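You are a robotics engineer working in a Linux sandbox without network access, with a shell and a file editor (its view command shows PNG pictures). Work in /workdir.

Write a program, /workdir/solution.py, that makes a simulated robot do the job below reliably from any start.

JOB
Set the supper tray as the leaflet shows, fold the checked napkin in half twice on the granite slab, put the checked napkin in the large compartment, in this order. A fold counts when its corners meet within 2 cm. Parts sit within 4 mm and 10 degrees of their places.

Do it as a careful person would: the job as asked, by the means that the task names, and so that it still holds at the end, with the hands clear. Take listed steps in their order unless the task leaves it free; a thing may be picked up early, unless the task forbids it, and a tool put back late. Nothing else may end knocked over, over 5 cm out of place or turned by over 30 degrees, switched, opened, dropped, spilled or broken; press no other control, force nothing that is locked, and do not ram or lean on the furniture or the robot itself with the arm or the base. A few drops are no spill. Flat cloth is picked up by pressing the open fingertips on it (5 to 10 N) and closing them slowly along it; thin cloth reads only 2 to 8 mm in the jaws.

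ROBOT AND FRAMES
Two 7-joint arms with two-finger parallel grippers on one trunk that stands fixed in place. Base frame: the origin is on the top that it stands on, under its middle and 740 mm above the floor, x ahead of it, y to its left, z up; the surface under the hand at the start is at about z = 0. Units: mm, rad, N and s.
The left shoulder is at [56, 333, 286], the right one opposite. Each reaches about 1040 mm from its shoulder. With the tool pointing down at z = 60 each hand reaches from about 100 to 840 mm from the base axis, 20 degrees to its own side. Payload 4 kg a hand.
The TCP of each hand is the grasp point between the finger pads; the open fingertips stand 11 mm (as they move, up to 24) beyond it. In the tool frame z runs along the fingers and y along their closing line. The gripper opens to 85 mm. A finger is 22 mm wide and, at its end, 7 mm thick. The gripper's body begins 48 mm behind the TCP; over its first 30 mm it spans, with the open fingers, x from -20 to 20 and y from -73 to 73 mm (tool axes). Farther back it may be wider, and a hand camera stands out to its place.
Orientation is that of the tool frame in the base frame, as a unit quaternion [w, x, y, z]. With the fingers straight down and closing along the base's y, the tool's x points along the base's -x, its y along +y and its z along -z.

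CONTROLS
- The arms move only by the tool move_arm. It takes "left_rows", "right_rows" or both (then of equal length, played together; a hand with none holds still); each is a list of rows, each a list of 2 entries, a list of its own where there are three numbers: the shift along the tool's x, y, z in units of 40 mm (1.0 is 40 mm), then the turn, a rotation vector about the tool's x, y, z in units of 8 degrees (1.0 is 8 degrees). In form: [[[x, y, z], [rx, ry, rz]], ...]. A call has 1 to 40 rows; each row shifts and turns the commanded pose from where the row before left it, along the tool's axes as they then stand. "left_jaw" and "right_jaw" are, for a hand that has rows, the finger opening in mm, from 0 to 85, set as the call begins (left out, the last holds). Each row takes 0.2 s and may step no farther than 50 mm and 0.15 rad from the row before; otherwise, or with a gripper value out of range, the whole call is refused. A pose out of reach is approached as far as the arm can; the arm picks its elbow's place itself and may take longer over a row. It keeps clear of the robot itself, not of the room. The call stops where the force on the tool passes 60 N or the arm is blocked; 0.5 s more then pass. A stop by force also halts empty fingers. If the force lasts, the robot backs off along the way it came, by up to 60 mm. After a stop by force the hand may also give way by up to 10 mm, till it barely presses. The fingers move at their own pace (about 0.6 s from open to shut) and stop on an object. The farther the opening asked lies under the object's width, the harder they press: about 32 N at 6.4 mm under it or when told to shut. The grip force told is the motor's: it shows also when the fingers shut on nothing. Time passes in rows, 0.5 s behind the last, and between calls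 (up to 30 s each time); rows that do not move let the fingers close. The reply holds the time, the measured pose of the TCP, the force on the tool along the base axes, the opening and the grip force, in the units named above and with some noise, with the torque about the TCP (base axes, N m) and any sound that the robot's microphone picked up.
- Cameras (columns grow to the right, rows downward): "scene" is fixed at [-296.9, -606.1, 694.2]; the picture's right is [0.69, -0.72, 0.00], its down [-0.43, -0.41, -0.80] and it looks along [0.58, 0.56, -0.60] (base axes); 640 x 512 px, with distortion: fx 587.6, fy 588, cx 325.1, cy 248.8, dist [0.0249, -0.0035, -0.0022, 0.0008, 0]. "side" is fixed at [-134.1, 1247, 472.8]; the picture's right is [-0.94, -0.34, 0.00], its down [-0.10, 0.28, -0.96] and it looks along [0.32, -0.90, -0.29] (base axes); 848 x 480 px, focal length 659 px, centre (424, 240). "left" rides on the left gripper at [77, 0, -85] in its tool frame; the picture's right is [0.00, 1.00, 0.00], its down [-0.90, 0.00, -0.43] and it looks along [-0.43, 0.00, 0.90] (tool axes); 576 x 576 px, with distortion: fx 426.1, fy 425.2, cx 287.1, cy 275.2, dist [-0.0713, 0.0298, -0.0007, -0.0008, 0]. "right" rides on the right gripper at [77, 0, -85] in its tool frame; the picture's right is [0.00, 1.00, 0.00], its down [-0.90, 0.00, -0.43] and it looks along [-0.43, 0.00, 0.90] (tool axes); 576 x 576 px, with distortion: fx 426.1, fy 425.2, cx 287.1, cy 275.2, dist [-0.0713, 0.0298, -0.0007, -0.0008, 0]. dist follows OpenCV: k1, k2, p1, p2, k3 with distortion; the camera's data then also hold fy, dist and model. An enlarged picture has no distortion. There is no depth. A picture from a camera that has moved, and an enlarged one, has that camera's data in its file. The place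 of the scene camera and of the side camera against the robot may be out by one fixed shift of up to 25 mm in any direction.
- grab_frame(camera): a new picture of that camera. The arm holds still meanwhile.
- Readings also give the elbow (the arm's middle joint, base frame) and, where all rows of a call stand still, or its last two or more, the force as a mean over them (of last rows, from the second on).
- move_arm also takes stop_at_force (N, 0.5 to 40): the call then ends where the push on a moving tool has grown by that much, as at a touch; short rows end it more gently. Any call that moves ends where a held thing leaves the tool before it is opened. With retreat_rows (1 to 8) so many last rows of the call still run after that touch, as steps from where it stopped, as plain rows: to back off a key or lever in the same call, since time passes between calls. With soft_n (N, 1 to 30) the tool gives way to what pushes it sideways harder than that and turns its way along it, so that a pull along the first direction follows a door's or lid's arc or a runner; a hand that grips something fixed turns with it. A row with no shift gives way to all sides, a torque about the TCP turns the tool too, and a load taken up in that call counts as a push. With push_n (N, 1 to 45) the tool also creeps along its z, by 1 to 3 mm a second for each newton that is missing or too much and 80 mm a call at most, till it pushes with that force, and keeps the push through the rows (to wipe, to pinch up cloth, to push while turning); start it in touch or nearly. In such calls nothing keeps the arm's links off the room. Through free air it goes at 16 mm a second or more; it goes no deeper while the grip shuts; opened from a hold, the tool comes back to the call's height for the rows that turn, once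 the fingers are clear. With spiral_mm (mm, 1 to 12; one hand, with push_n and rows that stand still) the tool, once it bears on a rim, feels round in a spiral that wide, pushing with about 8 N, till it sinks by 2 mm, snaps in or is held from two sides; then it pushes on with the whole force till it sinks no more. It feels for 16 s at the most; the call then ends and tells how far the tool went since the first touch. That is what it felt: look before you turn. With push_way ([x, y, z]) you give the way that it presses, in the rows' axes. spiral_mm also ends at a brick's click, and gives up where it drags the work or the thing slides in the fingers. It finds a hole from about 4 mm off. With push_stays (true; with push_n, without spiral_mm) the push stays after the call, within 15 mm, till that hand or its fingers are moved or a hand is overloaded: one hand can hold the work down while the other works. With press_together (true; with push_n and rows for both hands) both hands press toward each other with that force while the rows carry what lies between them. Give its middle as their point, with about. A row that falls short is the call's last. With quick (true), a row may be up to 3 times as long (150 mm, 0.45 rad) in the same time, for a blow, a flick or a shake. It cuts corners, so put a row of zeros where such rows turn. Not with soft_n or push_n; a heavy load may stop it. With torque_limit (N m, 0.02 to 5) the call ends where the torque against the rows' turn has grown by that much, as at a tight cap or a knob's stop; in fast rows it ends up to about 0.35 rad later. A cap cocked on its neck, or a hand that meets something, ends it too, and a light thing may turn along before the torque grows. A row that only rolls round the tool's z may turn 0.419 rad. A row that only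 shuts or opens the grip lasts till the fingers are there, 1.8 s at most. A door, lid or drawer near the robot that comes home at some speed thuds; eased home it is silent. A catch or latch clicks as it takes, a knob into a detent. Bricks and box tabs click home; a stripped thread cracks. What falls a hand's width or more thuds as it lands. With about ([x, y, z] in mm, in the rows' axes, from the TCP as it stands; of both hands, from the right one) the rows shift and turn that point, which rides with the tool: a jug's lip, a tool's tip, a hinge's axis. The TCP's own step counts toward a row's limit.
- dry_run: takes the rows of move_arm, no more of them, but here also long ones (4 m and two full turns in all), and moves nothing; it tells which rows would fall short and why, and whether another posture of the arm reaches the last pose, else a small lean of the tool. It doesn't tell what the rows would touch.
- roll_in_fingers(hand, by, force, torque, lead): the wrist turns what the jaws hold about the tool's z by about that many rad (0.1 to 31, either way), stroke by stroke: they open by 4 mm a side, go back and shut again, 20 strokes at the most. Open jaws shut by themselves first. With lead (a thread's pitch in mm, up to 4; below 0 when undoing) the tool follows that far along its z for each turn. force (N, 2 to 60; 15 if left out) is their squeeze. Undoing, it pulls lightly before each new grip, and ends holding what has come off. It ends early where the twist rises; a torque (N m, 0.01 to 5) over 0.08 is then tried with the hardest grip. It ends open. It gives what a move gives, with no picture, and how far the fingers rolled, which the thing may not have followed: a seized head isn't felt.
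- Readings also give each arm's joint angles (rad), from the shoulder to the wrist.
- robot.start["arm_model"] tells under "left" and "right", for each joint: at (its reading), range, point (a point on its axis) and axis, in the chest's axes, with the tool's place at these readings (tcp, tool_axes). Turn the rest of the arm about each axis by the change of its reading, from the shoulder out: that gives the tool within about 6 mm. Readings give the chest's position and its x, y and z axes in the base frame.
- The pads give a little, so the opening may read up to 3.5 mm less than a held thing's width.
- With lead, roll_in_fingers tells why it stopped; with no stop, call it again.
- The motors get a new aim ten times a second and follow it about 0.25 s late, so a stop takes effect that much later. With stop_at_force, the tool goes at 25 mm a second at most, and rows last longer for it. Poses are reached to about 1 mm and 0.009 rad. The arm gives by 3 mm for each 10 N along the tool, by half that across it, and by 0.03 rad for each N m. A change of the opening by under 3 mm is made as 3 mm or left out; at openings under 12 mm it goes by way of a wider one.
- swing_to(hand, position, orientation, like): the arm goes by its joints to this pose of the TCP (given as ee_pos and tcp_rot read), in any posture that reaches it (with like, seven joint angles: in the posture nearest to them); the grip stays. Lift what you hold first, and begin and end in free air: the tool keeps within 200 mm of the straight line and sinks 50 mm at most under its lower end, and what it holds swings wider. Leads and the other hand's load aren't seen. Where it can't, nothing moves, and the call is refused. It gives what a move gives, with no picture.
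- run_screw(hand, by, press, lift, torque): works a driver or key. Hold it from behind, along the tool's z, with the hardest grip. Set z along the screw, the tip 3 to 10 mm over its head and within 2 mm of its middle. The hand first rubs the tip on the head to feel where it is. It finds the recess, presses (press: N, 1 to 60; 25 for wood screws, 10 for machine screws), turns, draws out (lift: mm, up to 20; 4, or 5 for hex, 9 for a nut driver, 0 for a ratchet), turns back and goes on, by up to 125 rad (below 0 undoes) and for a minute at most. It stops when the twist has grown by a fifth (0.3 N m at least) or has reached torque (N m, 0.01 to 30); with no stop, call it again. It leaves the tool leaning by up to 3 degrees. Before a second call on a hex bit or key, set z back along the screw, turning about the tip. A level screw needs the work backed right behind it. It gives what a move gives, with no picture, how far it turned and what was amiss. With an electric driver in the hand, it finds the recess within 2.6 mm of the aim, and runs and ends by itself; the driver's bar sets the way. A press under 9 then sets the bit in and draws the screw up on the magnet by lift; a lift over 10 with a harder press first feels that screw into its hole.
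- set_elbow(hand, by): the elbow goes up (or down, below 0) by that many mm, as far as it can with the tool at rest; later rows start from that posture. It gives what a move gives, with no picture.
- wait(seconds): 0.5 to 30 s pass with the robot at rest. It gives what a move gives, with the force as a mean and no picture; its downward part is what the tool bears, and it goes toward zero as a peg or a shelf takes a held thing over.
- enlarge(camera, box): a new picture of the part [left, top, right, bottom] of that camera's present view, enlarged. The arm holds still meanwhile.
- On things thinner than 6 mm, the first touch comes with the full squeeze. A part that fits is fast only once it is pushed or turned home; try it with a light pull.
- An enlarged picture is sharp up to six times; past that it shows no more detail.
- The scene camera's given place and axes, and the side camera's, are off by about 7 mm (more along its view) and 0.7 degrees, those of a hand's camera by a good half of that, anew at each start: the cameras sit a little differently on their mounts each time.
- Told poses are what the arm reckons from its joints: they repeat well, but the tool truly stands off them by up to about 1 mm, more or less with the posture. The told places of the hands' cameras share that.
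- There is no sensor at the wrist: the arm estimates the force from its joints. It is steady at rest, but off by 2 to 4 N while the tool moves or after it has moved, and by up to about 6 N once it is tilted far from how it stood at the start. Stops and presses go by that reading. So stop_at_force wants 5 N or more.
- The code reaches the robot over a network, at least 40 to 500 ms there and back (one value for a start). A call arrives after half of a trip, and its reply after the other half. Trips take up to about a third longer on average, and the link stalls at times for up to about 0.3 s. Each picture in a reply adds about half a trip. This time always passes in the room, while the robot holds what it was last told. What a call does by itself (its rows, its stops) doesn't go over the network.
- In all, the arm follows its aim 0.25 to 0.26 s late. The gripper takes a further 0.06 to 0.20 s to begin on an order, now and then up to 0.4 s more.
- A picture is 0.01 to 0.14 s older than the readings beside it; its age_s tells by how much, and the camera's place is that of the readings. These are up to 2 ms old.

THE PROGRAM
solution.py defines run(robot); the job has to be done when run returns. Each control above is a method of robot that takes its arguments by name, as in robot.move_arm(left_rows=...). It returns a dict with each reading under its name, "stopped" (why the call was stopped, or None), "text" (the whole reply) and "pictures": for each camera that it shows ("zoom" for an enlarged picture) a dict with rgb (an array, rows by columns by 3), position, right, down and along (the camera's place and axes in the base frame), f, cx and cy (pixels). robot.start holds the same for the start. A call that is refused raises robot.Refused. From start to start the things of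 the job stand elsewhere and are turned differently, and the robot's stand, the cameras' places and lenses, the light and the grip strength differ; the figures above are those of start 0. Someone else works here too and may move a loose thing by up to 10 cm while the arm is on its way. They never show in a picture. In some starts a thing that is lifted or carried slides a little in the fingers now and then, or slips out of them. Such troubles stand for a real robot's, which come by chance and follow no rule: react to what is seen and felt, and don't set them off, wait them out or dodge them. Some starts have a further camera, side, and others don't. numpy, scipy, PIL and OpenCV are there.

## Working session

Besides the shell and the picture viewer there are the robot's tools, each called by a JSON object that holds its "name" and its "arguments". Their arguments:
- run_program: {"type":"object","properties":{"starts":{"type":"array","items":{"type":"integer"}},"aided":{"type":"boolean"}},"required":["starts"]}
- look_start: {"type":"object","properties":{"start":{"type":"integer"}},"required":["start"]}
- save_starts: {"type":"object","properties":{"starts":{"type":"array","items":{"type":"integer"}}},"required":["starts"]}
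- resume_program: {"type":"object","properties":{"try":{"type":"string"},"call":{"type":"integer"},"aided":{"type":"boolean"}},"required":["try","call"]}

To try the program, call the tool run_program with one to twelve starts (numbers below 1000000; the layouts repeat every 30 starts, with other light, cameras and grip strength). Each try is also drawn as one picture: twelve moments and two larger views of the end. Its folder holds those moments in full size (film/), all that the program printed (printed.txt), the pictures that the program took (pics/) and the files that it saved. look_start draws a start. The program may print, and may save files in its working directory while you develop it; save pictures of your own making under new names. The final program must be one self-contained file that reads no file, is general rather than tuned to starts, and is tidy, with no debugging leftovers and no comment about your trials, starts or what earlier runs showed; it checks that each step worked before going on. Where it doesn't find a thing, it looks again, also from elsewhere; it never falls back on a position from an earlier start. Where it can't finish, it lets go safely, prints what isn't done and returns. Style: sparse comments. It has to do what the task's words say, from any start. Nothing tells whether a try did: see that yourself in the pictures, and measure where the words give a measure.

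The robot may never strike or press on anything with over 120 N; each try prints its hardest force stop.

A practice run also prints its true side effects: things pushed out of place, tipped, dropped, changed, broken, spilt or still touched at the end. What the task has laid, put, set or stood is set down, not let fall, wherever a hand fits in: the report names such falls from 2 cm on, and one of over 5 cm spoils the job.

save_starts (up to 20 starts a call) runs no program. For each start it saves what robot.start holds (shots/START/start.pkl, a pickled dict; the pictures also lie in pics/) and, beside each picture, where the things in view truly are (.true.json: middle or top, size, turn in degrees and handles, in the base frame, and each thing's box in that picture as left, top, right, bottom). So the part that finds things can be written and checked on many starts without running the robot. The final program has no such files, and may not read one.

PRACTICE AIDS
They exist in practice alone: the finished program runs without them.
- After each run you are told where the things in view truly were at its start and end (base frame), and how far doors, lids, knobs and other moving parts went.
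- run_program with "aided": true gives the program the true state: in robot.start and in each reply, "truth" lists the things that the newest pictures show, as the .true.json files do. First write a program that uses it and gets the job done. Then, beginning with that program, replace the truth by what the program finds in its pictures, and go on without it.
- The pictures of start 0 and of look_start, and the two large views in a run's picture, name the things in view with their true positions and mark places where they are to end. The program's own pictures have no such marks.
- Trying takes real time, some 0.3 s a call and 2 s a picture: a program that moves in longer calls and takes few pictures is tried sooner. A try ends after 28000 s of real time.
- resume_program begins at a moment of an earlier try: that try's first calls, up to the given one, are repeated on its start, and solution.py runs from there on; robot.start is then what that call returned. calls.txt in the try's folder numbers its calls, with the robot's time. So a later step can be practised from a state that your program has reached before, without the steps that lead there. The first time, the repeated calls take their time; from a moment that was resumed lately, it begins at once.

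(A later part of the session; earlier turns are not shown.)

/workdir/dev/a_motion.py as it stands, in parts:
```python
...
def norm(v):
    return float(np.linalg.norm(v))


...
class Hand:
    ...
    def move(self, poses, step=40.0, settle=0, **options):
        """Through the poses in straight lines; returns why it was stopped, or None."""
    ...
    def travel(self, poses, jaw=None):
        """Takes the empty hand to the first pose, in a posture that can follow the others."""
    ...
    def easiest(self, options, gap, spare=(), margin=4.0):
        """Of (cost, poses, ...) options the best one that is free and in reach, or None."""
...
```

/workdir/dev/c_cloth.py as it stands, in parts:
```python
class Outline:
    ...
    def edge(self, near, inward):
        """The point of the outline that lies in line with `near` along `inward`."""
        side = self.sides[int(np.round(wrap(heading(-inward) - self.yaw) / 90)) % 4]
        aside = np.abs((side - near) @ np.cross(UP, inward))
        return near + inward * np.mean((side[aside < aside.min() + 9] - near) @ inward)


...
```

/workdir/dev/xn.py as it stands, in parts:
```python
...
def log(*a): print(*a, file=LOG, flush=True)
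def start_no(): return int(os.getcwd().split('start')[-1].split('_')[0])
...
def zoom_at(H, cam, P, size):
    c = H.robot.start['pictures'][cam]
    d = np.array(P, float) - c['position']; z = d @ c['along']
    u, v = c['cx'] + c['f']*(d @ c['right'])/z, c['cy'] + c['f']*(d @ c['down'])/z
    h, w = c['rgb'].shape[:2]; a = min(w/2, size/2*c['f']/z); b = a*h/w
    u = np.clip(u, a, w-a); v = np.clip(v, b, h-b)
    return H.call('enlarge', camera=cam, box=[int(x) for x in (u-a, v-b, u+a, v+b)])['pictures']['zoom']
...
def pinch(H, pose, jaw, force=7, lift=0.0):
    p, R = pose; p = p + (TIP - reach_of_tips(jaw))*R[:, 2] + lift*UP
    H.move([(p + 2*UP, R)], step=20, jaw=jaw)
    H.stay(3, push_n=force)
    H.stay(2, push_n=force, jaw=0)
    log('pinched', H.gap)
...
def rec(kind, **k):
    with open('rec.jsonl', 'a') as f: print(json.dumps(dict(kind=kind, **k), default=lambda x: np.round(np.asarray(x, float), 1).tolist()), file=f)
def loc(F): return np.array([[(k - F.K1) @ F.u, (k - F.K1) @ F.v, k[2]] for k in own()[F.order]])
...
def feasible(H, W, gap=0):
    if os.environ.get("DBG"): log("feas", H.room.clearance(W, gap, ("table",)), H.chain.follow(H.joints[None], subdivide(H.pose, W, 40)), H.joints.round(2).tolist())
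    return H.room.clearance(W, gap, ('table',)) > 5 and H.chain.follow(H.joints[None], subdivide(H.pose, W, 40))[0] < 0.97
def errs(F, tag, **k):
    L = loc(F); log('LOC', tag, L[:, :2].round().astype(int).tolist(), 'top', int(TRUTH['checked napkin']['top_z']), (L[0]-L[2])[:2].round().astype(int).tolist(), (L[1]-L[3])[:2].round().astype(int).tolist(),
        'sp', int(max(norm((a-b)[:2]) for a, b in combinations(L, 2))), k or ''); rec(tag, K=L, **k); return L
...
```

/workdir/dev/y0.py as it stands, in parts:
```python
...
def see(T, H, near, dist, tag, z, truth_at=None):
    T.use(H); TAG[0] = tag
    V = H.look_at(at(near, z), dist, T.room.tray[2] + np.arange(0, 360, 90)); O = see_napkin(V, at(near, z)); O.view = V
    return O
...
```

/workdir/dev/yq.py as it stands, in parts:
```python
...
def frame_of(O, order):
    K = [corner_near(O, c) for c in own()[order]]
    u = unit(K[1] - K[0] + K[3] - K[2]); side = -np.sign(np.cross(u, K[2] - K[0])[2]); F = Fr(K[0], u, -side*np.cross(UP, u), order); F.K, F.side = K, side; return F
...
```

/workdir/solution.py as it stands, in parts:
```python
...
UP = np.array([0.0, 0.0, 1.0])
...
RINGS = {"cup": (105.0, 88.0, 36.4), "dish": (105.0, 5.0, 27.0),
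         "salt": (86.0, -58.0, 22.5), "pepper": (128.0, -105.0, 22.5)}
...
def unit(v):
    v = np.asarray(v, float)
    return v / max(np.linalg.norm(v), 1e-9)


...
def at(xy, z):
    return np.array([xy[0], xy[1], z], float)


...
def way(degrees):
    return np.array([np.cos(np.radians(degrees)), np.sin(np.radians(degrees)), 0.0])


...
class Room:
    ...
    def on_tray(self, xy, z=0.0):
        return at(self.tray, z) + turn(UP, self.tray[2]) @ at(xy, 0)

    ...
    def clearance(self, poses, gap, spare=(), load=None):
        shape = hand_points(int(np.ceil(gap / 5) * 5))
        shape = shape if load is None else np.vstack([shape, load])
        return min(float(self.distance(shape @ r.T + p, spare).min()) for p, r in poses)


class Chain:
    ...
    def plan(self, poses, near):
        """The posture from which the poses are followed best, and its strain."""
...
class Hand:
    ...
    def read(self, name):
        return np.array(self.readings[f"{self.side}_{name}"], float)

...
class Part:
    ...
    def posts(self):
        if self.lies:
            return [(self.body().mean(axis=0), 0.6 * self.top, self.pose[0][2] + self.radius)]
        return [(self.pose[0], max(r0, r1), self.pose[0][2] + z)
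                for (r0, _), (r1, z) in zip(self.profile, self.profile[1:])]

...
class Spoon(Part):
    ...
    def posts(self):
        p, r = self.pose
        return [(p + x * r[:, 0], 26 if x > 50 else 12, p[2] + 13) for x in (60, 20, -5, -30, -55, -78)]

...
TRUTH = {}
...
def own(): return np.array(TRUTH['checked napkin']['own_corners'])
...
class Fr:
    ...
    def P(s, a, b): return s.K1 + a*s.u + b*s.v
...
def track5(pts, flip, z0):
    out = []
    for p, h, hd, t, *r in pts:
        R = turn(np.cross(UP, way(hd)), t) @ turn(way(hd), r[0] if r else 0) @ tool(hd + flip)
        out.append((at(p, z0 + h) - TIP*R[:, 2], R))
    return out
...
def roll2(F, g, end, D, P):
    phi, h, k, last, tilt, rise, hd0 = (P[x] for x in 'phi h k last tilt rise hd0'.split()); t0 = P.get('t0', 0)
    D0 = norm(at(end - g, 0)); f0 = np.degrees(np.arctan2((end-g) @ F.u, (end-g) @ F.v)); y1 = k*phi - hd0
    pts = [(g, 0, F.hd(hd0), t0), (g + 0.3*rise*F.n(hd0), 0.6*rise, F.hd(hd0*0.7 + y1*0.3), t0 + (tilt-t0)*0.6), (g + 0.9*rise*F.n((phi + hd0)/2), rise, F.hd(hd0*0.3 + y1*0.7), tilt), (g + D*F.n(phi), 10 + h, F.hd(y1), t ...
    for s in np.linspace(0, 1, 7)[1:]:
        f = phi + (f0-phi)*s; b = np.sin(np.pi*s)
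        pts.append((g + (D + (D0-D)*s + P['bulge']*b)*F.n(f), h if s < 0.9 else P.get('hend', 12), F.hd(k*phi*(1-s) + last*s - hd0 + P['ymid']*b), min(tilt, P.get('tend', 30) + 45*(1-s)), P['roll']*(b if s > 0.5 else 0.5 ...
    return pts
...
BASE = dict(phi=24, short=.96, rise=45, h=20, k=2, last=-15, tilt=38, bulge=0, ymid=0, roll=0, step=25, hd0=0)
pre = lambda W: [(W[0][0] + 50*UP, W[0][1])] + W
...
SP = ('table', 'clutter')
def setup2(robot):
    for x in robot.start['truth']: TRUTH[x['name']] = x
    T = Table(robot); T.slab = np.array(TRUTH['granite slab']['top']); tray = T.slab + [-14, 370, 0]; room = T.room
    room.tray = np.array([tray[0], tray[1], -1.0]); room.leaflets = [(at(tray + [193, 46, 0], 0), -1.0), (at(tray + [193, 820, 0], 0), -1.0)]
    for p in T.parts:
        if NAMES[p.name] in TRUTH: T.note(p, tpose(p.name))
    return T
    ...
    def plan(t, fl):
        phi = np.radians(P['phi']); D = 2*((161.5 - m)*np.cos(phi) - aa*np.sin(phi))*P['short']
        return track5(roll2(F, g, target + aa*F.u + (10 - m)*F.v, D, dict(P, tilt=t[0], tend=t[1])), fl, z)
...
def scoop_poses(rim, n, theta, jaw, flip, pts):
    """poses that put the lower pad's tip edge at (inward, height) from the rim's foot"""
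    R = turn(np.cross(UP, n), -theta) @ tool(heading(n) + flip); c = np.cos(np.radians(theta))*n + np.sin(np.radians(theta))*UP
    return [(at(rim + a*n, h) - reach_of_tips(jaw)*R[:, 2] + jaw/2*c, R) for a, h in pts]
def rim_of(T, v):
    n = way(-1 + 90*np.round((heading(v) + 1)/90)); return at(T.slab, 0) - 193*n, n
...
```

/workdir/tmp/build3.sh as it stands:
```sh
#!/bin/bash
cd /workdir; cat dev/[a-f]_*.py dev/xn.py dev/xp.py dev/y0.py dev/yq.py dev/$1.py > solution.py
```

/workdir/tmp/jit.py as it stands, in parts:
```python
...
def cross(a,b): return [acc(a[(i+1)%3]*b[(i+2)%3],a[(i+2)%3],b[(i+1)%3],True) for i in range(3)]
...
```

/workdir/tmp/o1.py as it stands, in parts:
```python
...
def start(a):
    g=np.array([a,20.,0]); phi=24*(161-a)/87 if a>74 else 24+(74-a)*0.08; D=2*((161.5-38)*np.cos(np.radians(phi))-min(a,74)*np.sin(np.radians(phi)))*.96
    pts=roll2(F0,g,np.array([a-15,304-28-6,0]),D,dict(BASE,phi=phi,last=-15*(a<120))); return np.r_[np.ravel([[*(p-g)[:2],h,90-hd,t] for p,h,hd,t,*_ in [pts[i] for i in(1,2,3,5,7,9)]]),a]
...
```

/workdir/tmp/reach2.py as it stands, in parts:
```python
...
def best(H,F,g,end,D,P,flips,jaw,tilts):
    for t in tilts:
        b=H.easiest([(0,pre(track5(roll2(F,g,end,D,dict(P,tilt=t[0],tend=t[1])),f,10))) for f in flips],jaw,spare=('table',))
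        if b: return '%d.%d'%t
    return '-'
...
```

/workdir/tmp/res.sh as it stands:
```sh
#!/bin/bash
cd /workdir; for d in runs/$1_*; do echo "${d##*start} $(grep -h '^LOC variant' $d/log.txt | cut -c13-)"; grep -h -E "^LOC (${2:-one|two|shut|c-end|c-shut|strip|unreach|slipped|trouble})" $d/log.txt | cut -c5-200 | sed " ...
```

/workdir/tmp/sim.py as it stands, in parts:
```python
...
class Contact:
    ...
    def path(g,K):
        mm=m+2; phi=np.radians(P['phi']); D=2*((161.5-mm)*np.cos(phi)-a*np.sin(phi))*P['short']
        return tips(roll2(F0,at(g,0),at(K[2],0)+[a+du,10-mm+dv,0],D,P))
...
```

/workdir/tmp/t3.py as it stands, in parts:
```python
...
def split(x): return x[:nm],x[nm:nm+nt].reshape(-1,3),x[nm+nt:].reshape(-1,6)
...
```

```bash
cd /workdir; bash tmp/res.sh 035 'one|before|shut2|two|slip|unre' | sed 's/np.float64//' | cut -c1-150; python tmp/tagm.py 035 5 320 'two'
```

```text
7563 {'du': 8, 'dv': -1} (35, 11)
   one [[42,240],[306,322],[-14,307],[309,313]] top 35 [57,-67] [-3,9] sp 323 
7593 {'du': 8, 'dv': -1, 'tilts': ((38, 0),), 'hend': 18} (60, 11)
   one [[1,303],[306,212],[-12,305],[311,314]] top 35 [13,-2] [-5,-101] sp 330 
7623 {'du': 12, 'dv': 2} (80, 11)
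   one [[-3,305],[312,320],[-15,306],[309,313]] top 30 [12,-2] [3,7] sp 327 
   before K3 [6,320] K1 [3,-11] K2 [-12,-326] K4 [-6,-323] 2-4 [-6,-3] top 30 sp 326 {o: (9.8),true: [19.0,16.0]}
   shut2 K3 [6,320] K1 [3,-11] K2 [-7,-322] K4 [1,-320] 2-4 [-8,-2] top 31 sp 322 {gap: 2.0,t: (22,22)}
   two K3 [6,321] K1 [1,-4] K2 [-13,16] K4 [-6,11] 2-4 [-8,4] top 26 sp 24 
7653 {'du': 8, 'dv': -1, 'tilts': ((38, 10),), 'hend': 25} (35, 15)
   one [[-9,305],[301,331],[-12,306],[311,314]] top 26 [3,-1] [-10,18] sp 323 
   before K3 [0,311] K1 [1,-4] K2 [-4,-314] K4 [14,-323] 2-4 [-18,8] top 26 sp 323 {o: (13.3),true: [7.0,16.0]}
   shut2 K3 [-2,306] K1 [2,-1] K2 [-2,-286] K4 [17,-291] 2-4 [-19,4] top 31 sp 291 {gap: 1.9,t: (22,22)}
   two K3 [-2,307] K1 [2,2] K2 [6,26] K4 [24,19] 2-4 [-18,7] top 42 sp 30 
7683 {'du': 8, 'dv': -1} (60, 15)
   one [[-6,303],[306,325],[-15,303],[308,312]] top 25 [9,-1] [-3,13] sp 323 
   before K3 [3,316] K1 [1,-9] K2 [-6,-322] K4 [6,-323] 2-4 [-12,1] top 25 sp 323 {o: (13.6),true: [15.0,16.0]}
   shut2 K3 [3,316] K1 [1,-9] K2 [-6,-308] K4 [8,-310] 2-4 [-14,2] top 33 sp 310 {gap: 2.0,t: (30,30)}
   two K3 [3,317] K1 [2,-4] K2 [-5,17] K4 [8,15] 2-4 [-13,2] top 35 sp 22 
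7713 {'du': 8, 'dv': -1, 'tilts': ((38, 0),), 'hend': 18} (80, 15)
   one [[-7,304],[304,326],[-12,305],[311,313]] top 26 [5,-2] [-6,13] sp 323 
   before K3 [1,314] K1 [3,-5] K2 [-4,-317] K4 [9,-322] 2-4 [-13,5] top 26 sp 322 {o: (13.7),true: [14.0,19.0]}
   shut2 K3 [1,314] K1 [3,-5] K2 [5,-315] K4 [34,-316] 2-4 [-29,1] top 35 sp 317 {gap: 2.2,t: (30,30)}
   two K3 [1,317] K1 [3,1] K2 [-1,24] K4 [17,24] 2-4 [-18,0] top 31 sp 29 
7743 {'du': 12, 'dv': 2} (35, 11)
   one [[-2,302],[314,320],[-13,304],[311,312]] top 31 [11,-3] [3,8] sp 327 
   before K3 [10,321] K1 [3,-11] K2 [-14,-327] K4 [-6,-323] 2-4 [-8,-4] top 31 sp 327 {o: (10.6),true: [14.0,10.0]}
   shut2 K3 [10,321] K1 [3,-11] K2 [-14,-308] K4 [-3,-309] 2-4 [-11,1] top 31 sp 309 {gap: 2.0,t: (22,22)}
   two K3 [10,324] K1 [-1,-4] K2 [-13,12] K4 [-3,8] 2-4 [-10,4] top 37 sp 20 
7773 {'du': 8, 'dv': -1, 'tilts': ((38, 10),), 'hend': 25} (60, 11)
   one [[-9,303],[302,326],[-17,304],[306,315]] top 26 [8,-1] [-4,11] sp 323 
   before K3 [2,318] K1 [1,-9] K2 [-8,-320] K4 [2,-324] 2-4 [-10,4] top 25 sp 324 {o: (9.6),true: [8.0,12.0]}
   shut2 K3 [2,318] K1 [1,-9] K2 [-8,-310] K4 [5,-314] 2-4 [-13,4] top 31 sp 314 {gap: 2.0,t: (22,22)}
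   two K3 [2,318] K1 [2,-4] K2 [-6,16] K4 [5,15] 2-4 [-11,1] top 39 sp 21 
7803 {'du': 8, 'dv': -1} (80, 11)
   one [[-1,302],[311,321],[-10,306],[313,311]] top 25 [9,-5] [-1,10] sp 323 
   before K3 [5,316] K1 [4,-9] K2 [-8,-322] K4 [1,-323] 2-4 [-9,1] top 25 sp 323 {o: (10.5),true: [17.0,18.0]}
   shut2 K3 [5,316] K1 [4,-9] K2 [-4,-315] K4 [8,-316] 2-4 [-12,1] top 32 sp 316 {gap: 2.0,t: (30,30)}
   two K3 [5,317] K1 [3,-5] K2 [-8,16] K4 [3,16] 2-4 [-11,0] top 51 sp 23 
7833 {'du': 8, 'dv': -1, 'tilts': ((38, 0),), 'hend': 18} (35, 15)
   one [[-3,305],[309,320],[-14,303],[308,315]] top 23 [11,1] [1,5] sp 324 
   before K3 [3,320] K1 [-1,-12] K2 [-9,-325] K4 [-4,-324] 2-4 [-5,-1] top 24 sp 325 {o: (14.1),true: [16.0,15.0]}
   shut2 K3 [3,320] K1 [-1,-11] K2 [7,-298] K4 [4,-310] 2-4 [2,12] top 43 sp 310 {gap: 2.4,t: (22,22)}
   two K3 [4,333] K1 [-1,-4] K2 [3,20] K4 [-1,4] 2-4 [3,16] top 52 sp 24 
7863 {'du': 12, 'dv': 2} (60, 15)
   one [[1,308],[316,316],[-14,307],[310,315]] top 28 [15,2] [6,1] sp 330 
   before K3 [5,321] K1 [-1,-15] K2 [-9,-329] K4 [-7,-323] 2-4 [-1,-6] top 29 sp 329 {o: (13.8),true: [22.0,16.0]}
   shut2 K3 [5,321] K1 [-1,-15] K2 [0,-302] K4 [18,-280] 2-4 [-18,-22] top 58 sp 302 {gap: 2.4,t: (22,22)}
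   two K3 [4,322] K1 [-3,-8] K2 [-4,32] K4 [-4,12] 2-4 [0,20] top 29 sp 40 
7893 {'du': 8, 'dv': -1, 'tilts': ((38, 10),), 'hend': 25} (80, 15)
   one [[-7,304],[304,327],[-14,303],[309,314]] top 26 [7,0] [-5,13] sp 323 
   before K3 [5,316] K1 [-1,-7] K2 [-9,-319] K4 [5,-322] 2-4 [-14,3] top 26 sp 322 {o: (14.6),true: [16.0,19.0]}
   shut2 K3 [3,309] K1 [1,-5] K2 [12,-314] K4 [24,-309] 2-4 [-12,-5] top 38 sp 314 {gap: 2.0,t: (30,30)}
   two K3 [2,310] K1 [1,-1] K2 [-5,23] K4 [10,21] 2-4 [-15,2] top 32 sp 24 
```

View /workdir/tmp/m1.png

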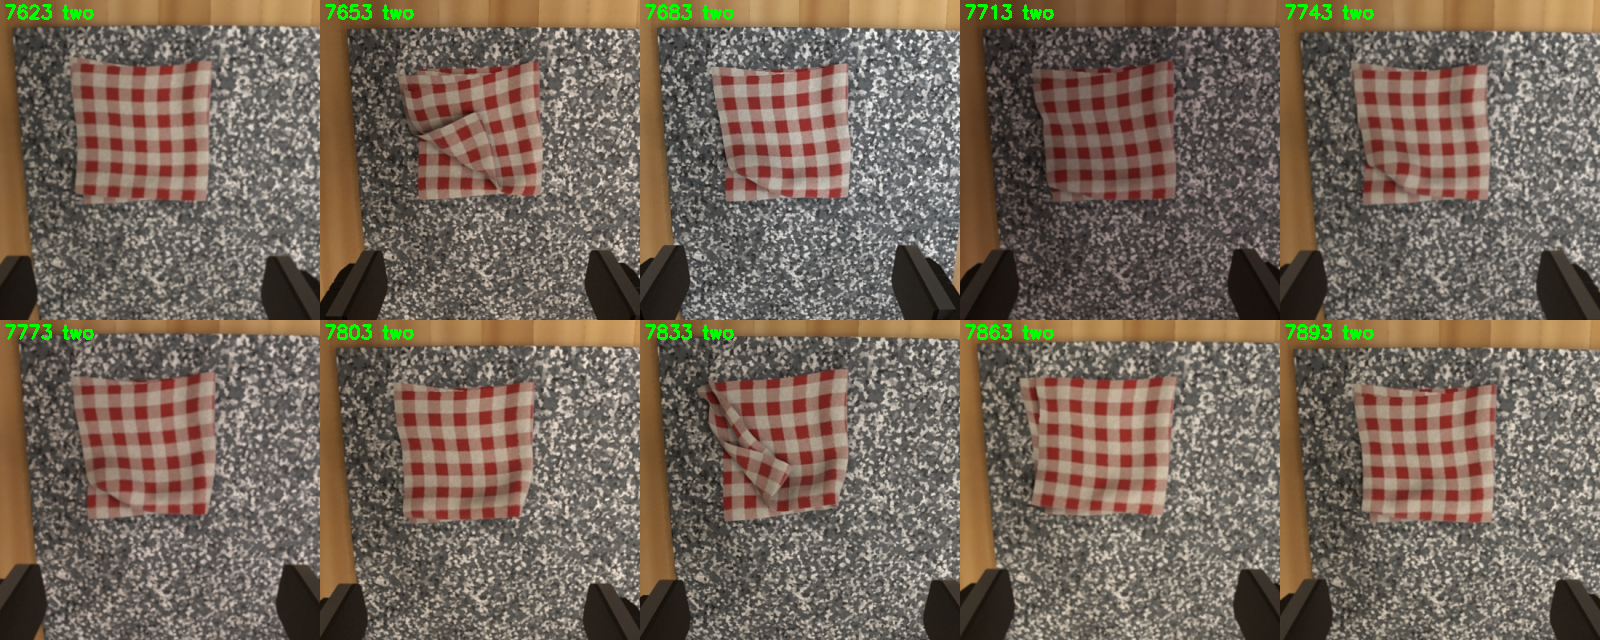

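```bash
cd /workdir; for d in runs/035_*; do echo "${d##*start} $(grep -h -E '^LOC (vis|shut |held )' $d/log.txt | sed 's/LOC //; s/, /,/g; s/top [0-9]* .* sp [0-9]*//' | tr '\n' ' ')"; done; python - <<'E'
import json,glob
for d in sorted(glob.glob('/workdir/runs/035_*')):
    for l in open(d+'/rec.jsonl'):
        r=json.loads(l)
        if r['kind']=='shut': print(d[-4:], r['K'][0], end='; ')
E
python tmp/tagm.py 035 4 400 'shut,held,one' 7563 7593 7683 >/dev/null
```

```text
7563 vis [[-3,1],[-1,3],[-1,3],[1,3]] K3 [-4,325] shut [[19,-10],[320,-11],[-12,304],[311,312]]  {'gap': 4.8,'t': (38,30)} held [[41,241],[306,322],[-14,307],[309,313]]   
7593 vis [[-3,-1],[-1,2],[-2,1],[0,2]] K3 [-4,326] shut [[23,-10],[321,-10],[-11,305],[312,314]]  {'gap': 1.9,'t': (38,0)} held [[7,237],[306,212],[-12,305],[311,314]]   
7623 vis [[-3,-1],[-2,1],[-2,1],[1,1]] K3 [-5,325] shut [[22,-11],[319,-12],[-12,302],[309,313]]  {'gap': 2.0,'t': (38,30)} held [[9,239],[312,320],[-14,303],[309,313]]   
7653 vis [[-3,-2],[-1,2],[-3,1],[0,2]] K3 [-5,326] shut [[23,-9],[320,-10],[-11,305],[311,314]]  {'gap': 1.9,'t': (38,10)} held [[10,232],[301,331],[-12,306],[311,314]]   
7683 vis [[-2,-1],[0,2],[-2,3],[2,2]] K3 [-5,326] shut [[21,-11],[318,-12],[-14,302],[309,312]]  {'gap': 2.0,'t': (38,30)} held [[3,239],[306,325],[-15,302],[308,312]]   
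7713 vis [[-2,-2],[0,2],[-2,1],[1,3]] K3 [-4,326] shut [[21,-9],[318,-11],[-11,306],[312,313]]  {'gap': 2.2,'t': (38,0)} held [[3,239],[304,326],[-12,305],[311,313]]   
7743 vis [[-4,1],[-2,2],[-2,2],[1,1]] K3 [-4,325] shut [[23,-12],[320,-12],[-12,303],[311,312]]  {'gap': 2.0,'t': (38,30)} held [[10,239],[314,321],[-13,303],[311,312]]   
7773 vis [[0,-1],[0,-1],[1,0],[4,0]] K3 [-6,324] shut [[20,-12],[318,-10],[-16,304],[306,314]]  {'gap': 2.0,'t': (38,10)} held [[5,237],[302,325],[-17,304],[306,315]]   
7803 vis [[-5,0],[-3,3],[-5,3],[-1,3]] K3 [-4,326] shut [[25,-9],[320,-13],[-9,303],[314,311]]  {'gap': 2.0,'t': (38,30)} held [[8,238],[311,321],[-10,304],[313,311]]   
7833 vis [[-4,-1],[-1,0],[0,3],[2,0]] K3 [-4,326] shut [[23,-10],[322,-9],[-13,302],[309,315]]  {'gap': 2.0,'t': (38,0)} held [[12,229],[309,320],[-14,303],[308,315]]   
7863 vis [[-4,-2],[-1,0],[-1,1],[1,0]] K3 [-4,326] shut [[24,-9],[321,-9],[-11,305],[310,315]]  {'gap': 2.0,'t': (38,30)} held [[11,243],[316,316],[-12,306],[310,315]]   
7893 vis [[-3,0],[-2,1],[-1,3],[2,1]] K3 [-5,326] shut [[24,-11],[321,-9],[-14,302],[309,314]]  {'gap': 2.0,'t': (38,10)} held [[8,234],[304,327],[-14,303],[309,314]]   
7563 [18.9, -9.9, 9.0]; 7593 [22.5, -10.1, 9.0]; 7623 [21.9, -10.6, 9.0]; 7653 [22.9, -9.5, 9.0]; 7683 [21.5, -10.6, 9.0]; 7713 [21.0, -8.6, 9.0]; 7743 [23.0, -11.7, 9.0]; 7773 [19.7, -11.6, 9.0]; 7803 [24.7, -9.5, 9.0]; 7833 [23.4, -10.3, 9.0]; 7863 [24.4, -9.2, 9.0]; 7893 [23.8, -11.4, 9.0]; 
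```

View /workdir/tmp/m1.png

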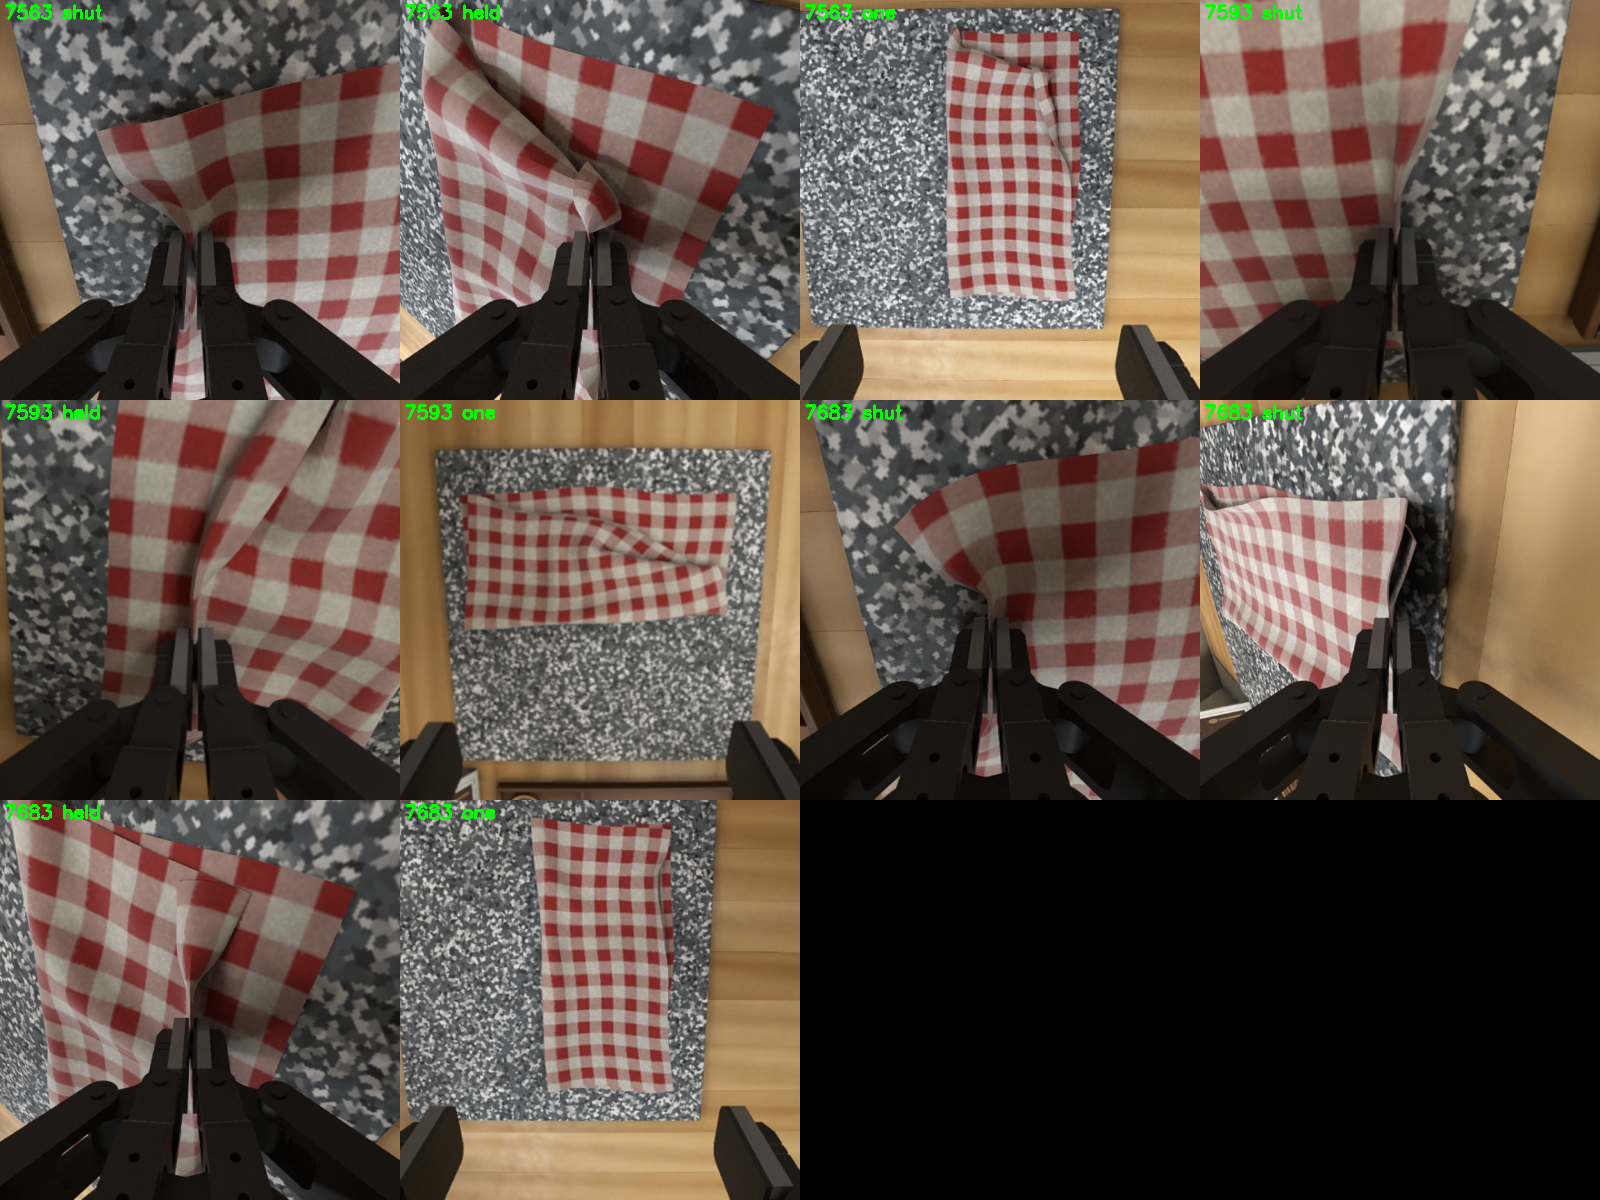

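```bash
cd /workdir; cat > tmp/flips.py <<'E'
import json,glob,pickle,sys,numpy as np,re
for run in sys.argv[1:]:
  for d in sorted(glob.glob('/workdir/runs/%s_*'%run)):
    V=[]
    with open(d+'/views.pkl','rb') as f:
        while True:
            try: V.append(pickle.load(f))
            except EOFError: break
    s=[v for v in V if v['tag']=='shut']
    if not s: continue
    s=s[0]; R=[json.loads(l) for l in open(d+'/rec.jsonl')]; one=[r for r in R if r['kind']=='one']; sh=[r for r in R if r['kind']=='shut'][0]
    if not one: continue
    K=np.array(one[0]['K']); c=np.array(s['truth']['checked napkin']['centre']); p,r=s['pose']; c0=np.array(s['truth']['checked napkin']['own_corners'])
    k1=int(np.argmin(np.linalg.norm(c0[:,:2]-p[:2],axis=1))); toK1=(-r[:,0])@(c0[k1]-p)>0
    print(d[-4:],s['side'][0],'K1=%d'%k1,'cam>K1' if toK1 else 'cam>K2',sh['gap'],sh.get('t'),(K[0]-K[2])[:2].round(),(K[1]-K[3])[:2].round(), 'shutK2',np.round(sh['K'][1][:2]))
E
python tmp/flips.py 030 031 033 035
```

```text
5521 r K1=1 cam>K1 2.0 [38, 30] [  6. -10.] [ -21. -111.] shutK2 [319. -11.]
5581 r K1=1 cam>K1 2.0 [38, 30] [11. -5.] [ -6. -86.] shutK2 [318.  -9.]
5883 r K1=3 cam>K2 2.0 [38, 30] [ -0. -13.] [-16.  18.] shutK2 [318. -12.]
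5913 r K1=3 cam>K2 2.0 [38, 30] [  0. -11.] [-15.  18.] shutK2 [318. -12.]
5943 r K1=3 cam>K2 2.0 [38, 30] [  2. -15.] [-14.  14.] shutK2 [320.  -9.]
5973 r K1=3 cam>K2 2.0 [38, 30] [  5. -10.] [-11.  13.] shutK2 [320. -11.]
6003 r K1=3 cam>K2 1.9 [38, 30] [  61. -113.] [  -5. -108.] shutK2 [316. -15.]
6033 r K1=3 cam>K2 2.0 [38, 30] [  2. -13.] [-13.  16.] shutK2 [319. -11.]
6843 r K1=3 cam>K2 2.0 [38, 30] [  2. -16.] [-12.  11.] shutK2 [319. -10.]
6873 r K1=3 cam>K2 2.1 [38, 30] [  3. -15.] [-12.  12.] shutK2 [319. -12.]
6903 r K1=3 cam>K2 1.9 [38, 30] [ -1. -14.] [-16.  18.] shutK2 [319. -13.]
6933 r K1=3 cam>K2 2.0 [38, 30] [  3. -13.] [-13.  14.] shutK2 [322.  -9.]
6963 r K1=3 cam>K2 1.2 [38, 30] [  85. -128.] [-29.  17.] shutK2 [308. -16.]
6993 r K1=3 cam>K2 2.1 [38, 30] [ -2. -13.] [-18.  22.] shutK2 [319. -11.]
7022 l K1=1 cam>K1 2.1 [38, 30] [ -2. -12.] [-12. -62.] shutK2 [316. -11.]
7052 l K1=1 cam>K1 2.1 [38, 30] [  4. -13.] [-13. -90.] shutK2 [321.  -8.]
7082 l K1=1 cam>K1 2.0 [38, 30] [ 5. -8.] [-4.  4.] shutK2 [318. -11.]
7112 l K1=1 cam>K1 2.0 [38, 30] [  4. -12.] [ -8. -81.] shutK2 [320.  -8.]
7142 l K1=1 cam>K1 2.1 [38, 30] [  3. -14.] [-10. -82.] shutK2 [320.  -7.]
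7172 l K1=1 cam>K1 1.9 [38, 30] [ 5. -8.] [ -8. -75.] shutK2 [319.  -9.]
7563 r K1=3 cam>K2 4.8 [38, 30] [ 57. -67.] [-3.  9.] shutK2 [320. -12.]
7593 r K1=3 cam>K1 1.9 [38, 0] [13. -2.] [  -5. -101.] shutK2 [321. -10.]
7623 r K1=3 cam>K2 2.0 [38, 30] [12. -2.] [3. 7.] shutK2 [319. -12.]
7653 r K1=3 cam>K1 1.9 [38, 10] [ 3. -1.] [-10.  18.] shutK2 [320. -10.]
7683 r K1=3 cam>K2 2.0 [38, 30] [ 9. -1.] [-2. 13.] shutK2 [318. -12.]
7713 r K1=3 cam>K1 2.2 [38, 0] [ 5. -2.] [-6. 13.] shutK2 [318. -11.]
7743 r K1=3 cam>K2 2.0 [38, 30] [11. -3.] [3. 8.] shutK2 [320. -12.]
7773 r K1=3 cam>K1 2.0 [38, 10] [ 8. -1.] [-4. 11.] shutK2 [318. -10.]
7803 r K1=3 cam>K2 2.0 [38, 30] [ 9. -5.] [-1. 10.] shutK2 [320. -13.]
7833 r K1=3 cam>K1 2.0 [38, 0] [11.  1.] [1. 5.] shutK2 [322.  -9.]
7863 r K1=3 cam>K2 2.0 [38, 30] [15.  2.] [6. 1.] shutK2 [321.  -9.]
7893 r K1=3 cam>K1 2.0 [38, 10] [7. 0.] [-5. 13.] shutK2 [321. -10.]
```

```bash
cd /workdir; cat > tmp/reach3.py <<'E'
import pickle,sys,os,importlib.util,numpy as np,json
os.makedirs('/workdir/tmp/mk_start0',exist_ok=True); os.chdir('/workdir/tmp/mk_start0')
exec(open('/workdir/solution.py').read())
class Rb:
    class Refused(Exception): pass
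def mk(n):
    r=Rb(); r.start=pickle.load(open('/workdir/shots/%d/start.pkl'%n,'rb'))
    r.start['truth']=list({t['name']:t for c in ('right','left','scene','side') if os.path.exists('/workdir/shots/%d/pics/000_%s.true.json'%(n,c)) for t in json.load(open('/workdir/shots/%d/pics/000_%s.true.json'%(n,c)))['things']}.values())
    TRUTH.clear(); T=setup2(r)
    for p in T.parts: T.room.posts.pop(p.name,None)
    for nm,(x,y,rad) in RINGS.items(): T.room.posts[nm]=[(T.room.on_tray((x,y)),rad+4,{'cup':100,'dish':40}.get(nm,62))]
    return T
NM='NL NR FR FL'.split()
def ok(H,W,jaw):
    c=H.room.clearance(W,jaw,SP)
    return H.chain.plan(W,H.joints)[1] if c>3 else 9
if __name__=='__main__':
  for n in map(int,sys.argv[1:]):
    T=mk(n); C=own(); print('layout',n,T.slab)
    for order in ([3,0,2,1],[1,2,0,3],[1,0,2,3],[3,2,0,1]):
        K=[at(c,0) for c in C[order]]; u=unit(K[1]-K[0]); v=unit(K[2]-K[0]); F=Fr(K[0],u,v,order); g=F.P(74,26); out=[]
        for H in T.hands:
            for fl in (90,-90):
                for t in ((38,30),(38,10),(38,0),(30,10),(22,10),(14,0)):
                    W=pre(track5(roll2(F,g,K[2]+69*u-58*v+26*v*0,159,dict(BASE,tilt=t[0],tend=t[1])),fl,9.5)); s=ok(H,W,36)
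                    if s<0.95: out.append('%s%s %s %.2f'%(H.side[0],'K1' if W[1][1][:,0]@u<0 else 'K2',t,s)); break
        print('  ',NM[order[0]]+'>'+NM[order[2]],'; '.join(out))
    for name,hd in (('near',-1),('right',89),('far',179),('left',269)):
        rim,nn=rim_of(T,way(hd)); line=[]
        for lat in (-110,-80,0,80,110):
            e=rim+lat*np.cross(UP,nn); best=[]
            for H in T.hands:
                for th in (42,35,28,22):
                    r=None
                    for t in (30,14,0):
                        for fl in (90,-90):
                            z0=7*np.sin(np.radians(th))+1; S=scoop_poses(e,nn,th,24,fl,[(-20,60),(-20,z0),(4,z0+9)]); g=e+4*nn; q=e+295*nn
                            W=S+track5([(g+.25*(q-g),55,hd,-th*.2),(g+.5*(q-g),55,hd,t*.6),(g+.75*(q-g),44,hd,t),(q,12,hd,t)],fl,12)
                            if ok(H,W,24)<0.95: r='%s%d.%d'%(H.side[0],th,t); break
                        if r: break
                    if r: best.append(r); break
            line.append('%d,%d:%s'%(e[0],e[1],'/'.join(best) or '-'))
        print('  ',name,'  '.join(line))
E
(python tmp/reach3.py 1 3 23 0 > tmp/r1.txt 2>&1 &  python tmp/reach3.py 2 13 7 > tmp/r2.txt 2>&1; wait); cat tmp/r1.txt tmp/r2.txt
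```

```text
layout 1 [ 371. -806.    8.]
   FL>FR 
   NR>NL rK2 (38, 30) 0.45; rK1 (38, 30) 0.85
   NR>FR rK1 (38, 0) 0.43; rK2 (38, 0) 0.48
   FL>NL rK2 (38, 30) 0.11
   near 176,-912:r42.0  176,-882:r42.0  178,-802:r42.14  179,-722:r42.30  179,-692:r42.30
   right 477,-1000:-  447,-1000:-  367,-998:-  287,-997:-  257,-997:-
   far 565,-699:-  565,-729:-  563,-809:-  562,-889:-  562,-919:-
   left 264,-611:-  294,-611:-  374,-613:-  454,-614:-  484,-614:-
layout 3 [ 371. -593.    8.]
   FL>FR rK2 (38, 30) 0.38; rK1 (38, 30) 0.38
   NR>NL rK2 (38, 0) 0.33; rK1 (14, 0) 0.81
   NR>FR rK1 (38, 10) 0.06; rK2 (38, 10) 0.08
   FL>NL rK1 (38, 0) 0.74; rK2 (38, 0) 0.76
   near 176,-699:r42.30  176,-669:r42.30  178,-589:r42.30  179,-509:-  179,-479:-
   right 477,-787:-  447,-787:r22.30  367,-785:r28.30  287,-784:r35.14  257,-784:r35.0
   far 565,-486:-  565,-516:-  563,-596:-  562,-676:-  562,-706:-
   left 264,-398:-  294,-398:-  374,-400:-  454,-401:-  484,-401:-
layout 23 [ 371. -523.    8.]
   FL>FR rK2 (38, 30) 0.31; rK1 (38, 30) 0.15
   NR>NL 
   NR>FR rK1 (38, 10) 0.00; rK2 (38, 10) 0.01
   FL>NL 
   near 176,-629:r42.30  176,-599:r42.30  178,-519:-  179,-439:-  179,-409:-
   right 477,-717:r35.30  447,-717:r35.30  367,-715:r42.30  287,-714:r42.0  257,-714:-
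   far 565,-416:-  565,-446:-  563,-526:-  562,-606:-  562,-636:-
   left 264,-328:-  294,-328:-  374,-330:-  454,-331:-  484,-331:-
layout 0 [ 371. -240.    8.]
   FL>FR rK2 (14, 0) 0.37; rK1 (14, 0) 0.14
   NR>NL 
   NR>FR 
   FL>NL lK2 (30, 10) 0.33
   near 176,-346:-  176,-316:-  178,-236:-  179,-156:l42.14  179,-126:l42.14
   right 477,-434:r42.30  447,-434:r42.30  367,-432:r42.30  287,-431:r42.30  257,-431:-
   far 565,-133:-  565,-163:-  563,-243:-  562,-323:-  562,-353:-
   left 264,-45:-  294,-45:-  374,-47:-  454,-48:-  484,-48:-
layout 2 [ 371. -169.    8.]
   FL>FR rK2 (22, 10) 0.75; rK1 (22, 10) 0.82
   NR>NL lK2 (38, 30) 0.19; lK1 (38, 10) 0.88
   NR>FR 
   FL>NL lK2 (38, 10) 0.20; rK1 (14, 0) 0.43; rK2 (14, 0) 0.69
   near 176,-275:-  176,-245:-  178,-165:l35.14  179,-85:-  179,-55:-
   right 477,-363:r42.30  447,-363:r42.30  367,-361:r42.30  287,-360:r42.30  257,-360:-
   far 565,-62:-  565,-92:-  563,-172:-  562,-252:-  562,-282:-
   left 264,25:-  294,25:-  374,23:-  454,22:-  484,22:-
layout 13 [ 406. -205.    8.]
   FL>FR rK2 (22, 10) 0.90; rK1 (22, 10) 0.09
   NR>NL lK2 (38, 30) 0.43; lK1 (22, 10) 0.79; rK2 (38, 30) 0.61; rK1 (38, 30) 0.61
   NR>FR 
   FL>NL lK2 (38, 30) 0.36; rK1 (14, 0) 0.29; rK2 (14, 0) 0.57
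   near 211,-311:-  211,-281:-  213,-201:l35.0  214,-121:l28.14  214,-91:l22.14
   right 512,-399:r42.30  482,-399:r42.30  402,-397:r42.30  322,-396:r42.30  292,-396:r42.30
   far 600,-98:-  600,-128:-  598,-208:-  597,-288:-  597,-318:-
   left 299,-10:-  329,-10:-  409,-12:-  489,-13:-  519,-13:-
layout 7 [ 406. -134.    8.]
   FL>FR rK2 (30, 10) 0.89; rK1 (30, 10) 0.77
   NR>NL lK2 (38, 30) 0.12; lK1 (30, 10) 0.86; rK2 (38, 30) 0.38; rK1 (38, 30) 0.37
   NR>FR 
   FL>NL lK2 (38, 30) 0.11; rK1 (22, 10) 0.32; rK2 (22, 10) 0.42
   near 211,-240:-  211,-210:l35.0  213,-130:l42.14  214,-50:l22.14/r22.30  214,-20:l22.30/r22.30
   right 512,-328:r42.30  482,-328:r42.30  402,-326:r42.30  322,-325:r42.30  292,-325:r42.30
   far 600,-27:-  600,-57:-  598,-137:-  597,-217:-  597,-247:-
   left 299,60:-  329,60:-  409,58:-  489,57:-  519,57:-
```

```bash
cd /workdir; cat > dev/y6.py <<'E'
PS = [{}, dict(phi=30), dict(phi=30, short=1.15), dict(h=45), dict(h=10, rise=30), dict(k=1), dict(k=0.3, last=-30), dict(step=48), dict(step=10), dict(roll=15), dict(roll=-15), dict(bulge=15)]
def run(robot):
    T = setup2(robot); i = (start_no()//30) % 12; H, order = (T.hands[1], [1, 2, 0, 3]) if T.slab[1] < -700 else (T.hands[0], [3, 2, 0, 1]); a = (74, 74, 95)[i % 3]; jaw = 36; log('LOC variant', a, order)
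    O = see(T, H, T.slab, 520, 'flat', 9.5); F = frame_of(O, order); inner = at(O.edge(F.P(a, 0), F.v), 0) + jaw*F.v; g = inner - jaw/2*F.v; m = (inner - F.K1) @ F.v + 2
    def plan(P, t, fl):
        phi = np.radians(P['phi']); D = 2*((161.5 - m)*np.cos(phi) - a*np.sin(phi))*P['short']
        return track5(roll2(F, g, F.K[2] + (a - 5)*F.u + (-12 - m)*F.v, D, dict(P, tilt=t[0], tend=t[1])), fl, 9.5)
    TL = ((38, 30), (38, 10), (30, 10), (22, 10), (14, 0))
    _, W, fl, t = H.easiest([(0.03*(70 - sum(t)), pre(plan(BASE, t, f)), f, t) for t in TL for f in (90, -90)], jaw, spare=SP)
    H.travel(W, jaw=jaw); pinch(H, W[1], jaw); L0 = errs(F, 'shut', gap=H.gap, t=t); p0 = H.pose
    for n in range(8):
        k = (2*(i % 6) + 5*n) % 12; P = dict(BASE, **PS[k])
        t = next((t for t in TL if feasible(H, plan(P, t, fl)[1:])), None)
        if t is None: log('LOC try', k, 'unreachable'); continue
        W = plan(P, t, fl); stop = H.move(W[1:], step=P['step']); L = loc(F); zoom_at(H, 'scene', at(F.P(161, 200), 10), 520)
        H.move(W[-2:0:-1] + [(p0[0] + 3*UP, p0[1])], step=25); B = loc(F); r = lambda x: x[:2].round().astype(int).tolist()
        log('LOC try', k, t, r(L[0] - L[2]), r(L[1] - L[3]), 'back', r(B[0] - L0[0]), r(B[1] - L0[1]), r(B[3] - L0[3]), stop or '')
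        if H.gap < 1: break
E
bash tmp/build3.sh y6; for s in 7921 8102 8130; do (timeout 250 python tmp/mock.py $s 2>&1 | tail -3; echo $s; grep 'LOC try' tmp/mk_start$s/log.txt | cut -c1-30 | tr '\n' ';'); done
```

```text
cpu 1.5 rows 518 7921
LOC try 0 (38, 30) [-7, -324] ;LOC try 5 (38, 30) [-7, -324] ;LOC try 10 (14, 0) [-7, -324] ;LOC try 3 (38, 30) [-7, -324] ;LOC try 8 (38, 30) [-7, -324] ;LOC try 1 (38, 30) [-7, -324] ;LOC try 6 (22, 10) [-7, -324] ;LOC try 11 (38, 10) [-7, -324];cpu 1.2 rows 549 8102
LOC try 0 (38, 10) [14, -323] ;LOC try 5 (38, 10) [14, -323] ;LOC try 10 (38, 10) [14, -323];LOC try 3 (38, 10) [14, -323] ;LOC try 8 (38, 10) [14, -323] ;LOC try 1 (38, 10) [14, -323] ;LOC try 6 (38, 10) [14, -323] ;LOC try 11 (30, 10) [14, -323];cpu 1.2 rows 518 8130
LOC try 2 (22, 10) [13, -323] ;LOC try 7 (22, 10) [13, -323] ;LOC try 0 (22, 10) [13, -323] ;LOC try 5 (30, 10) [13, -323] ;LOC try 10 (22, 10) [13, -323];LOC try 3 (22, 10) [13, -323] ;LOC try 8 (22, 10) [13, -323] ;LOC try 1 (22, 10) [13, -323] ;
```

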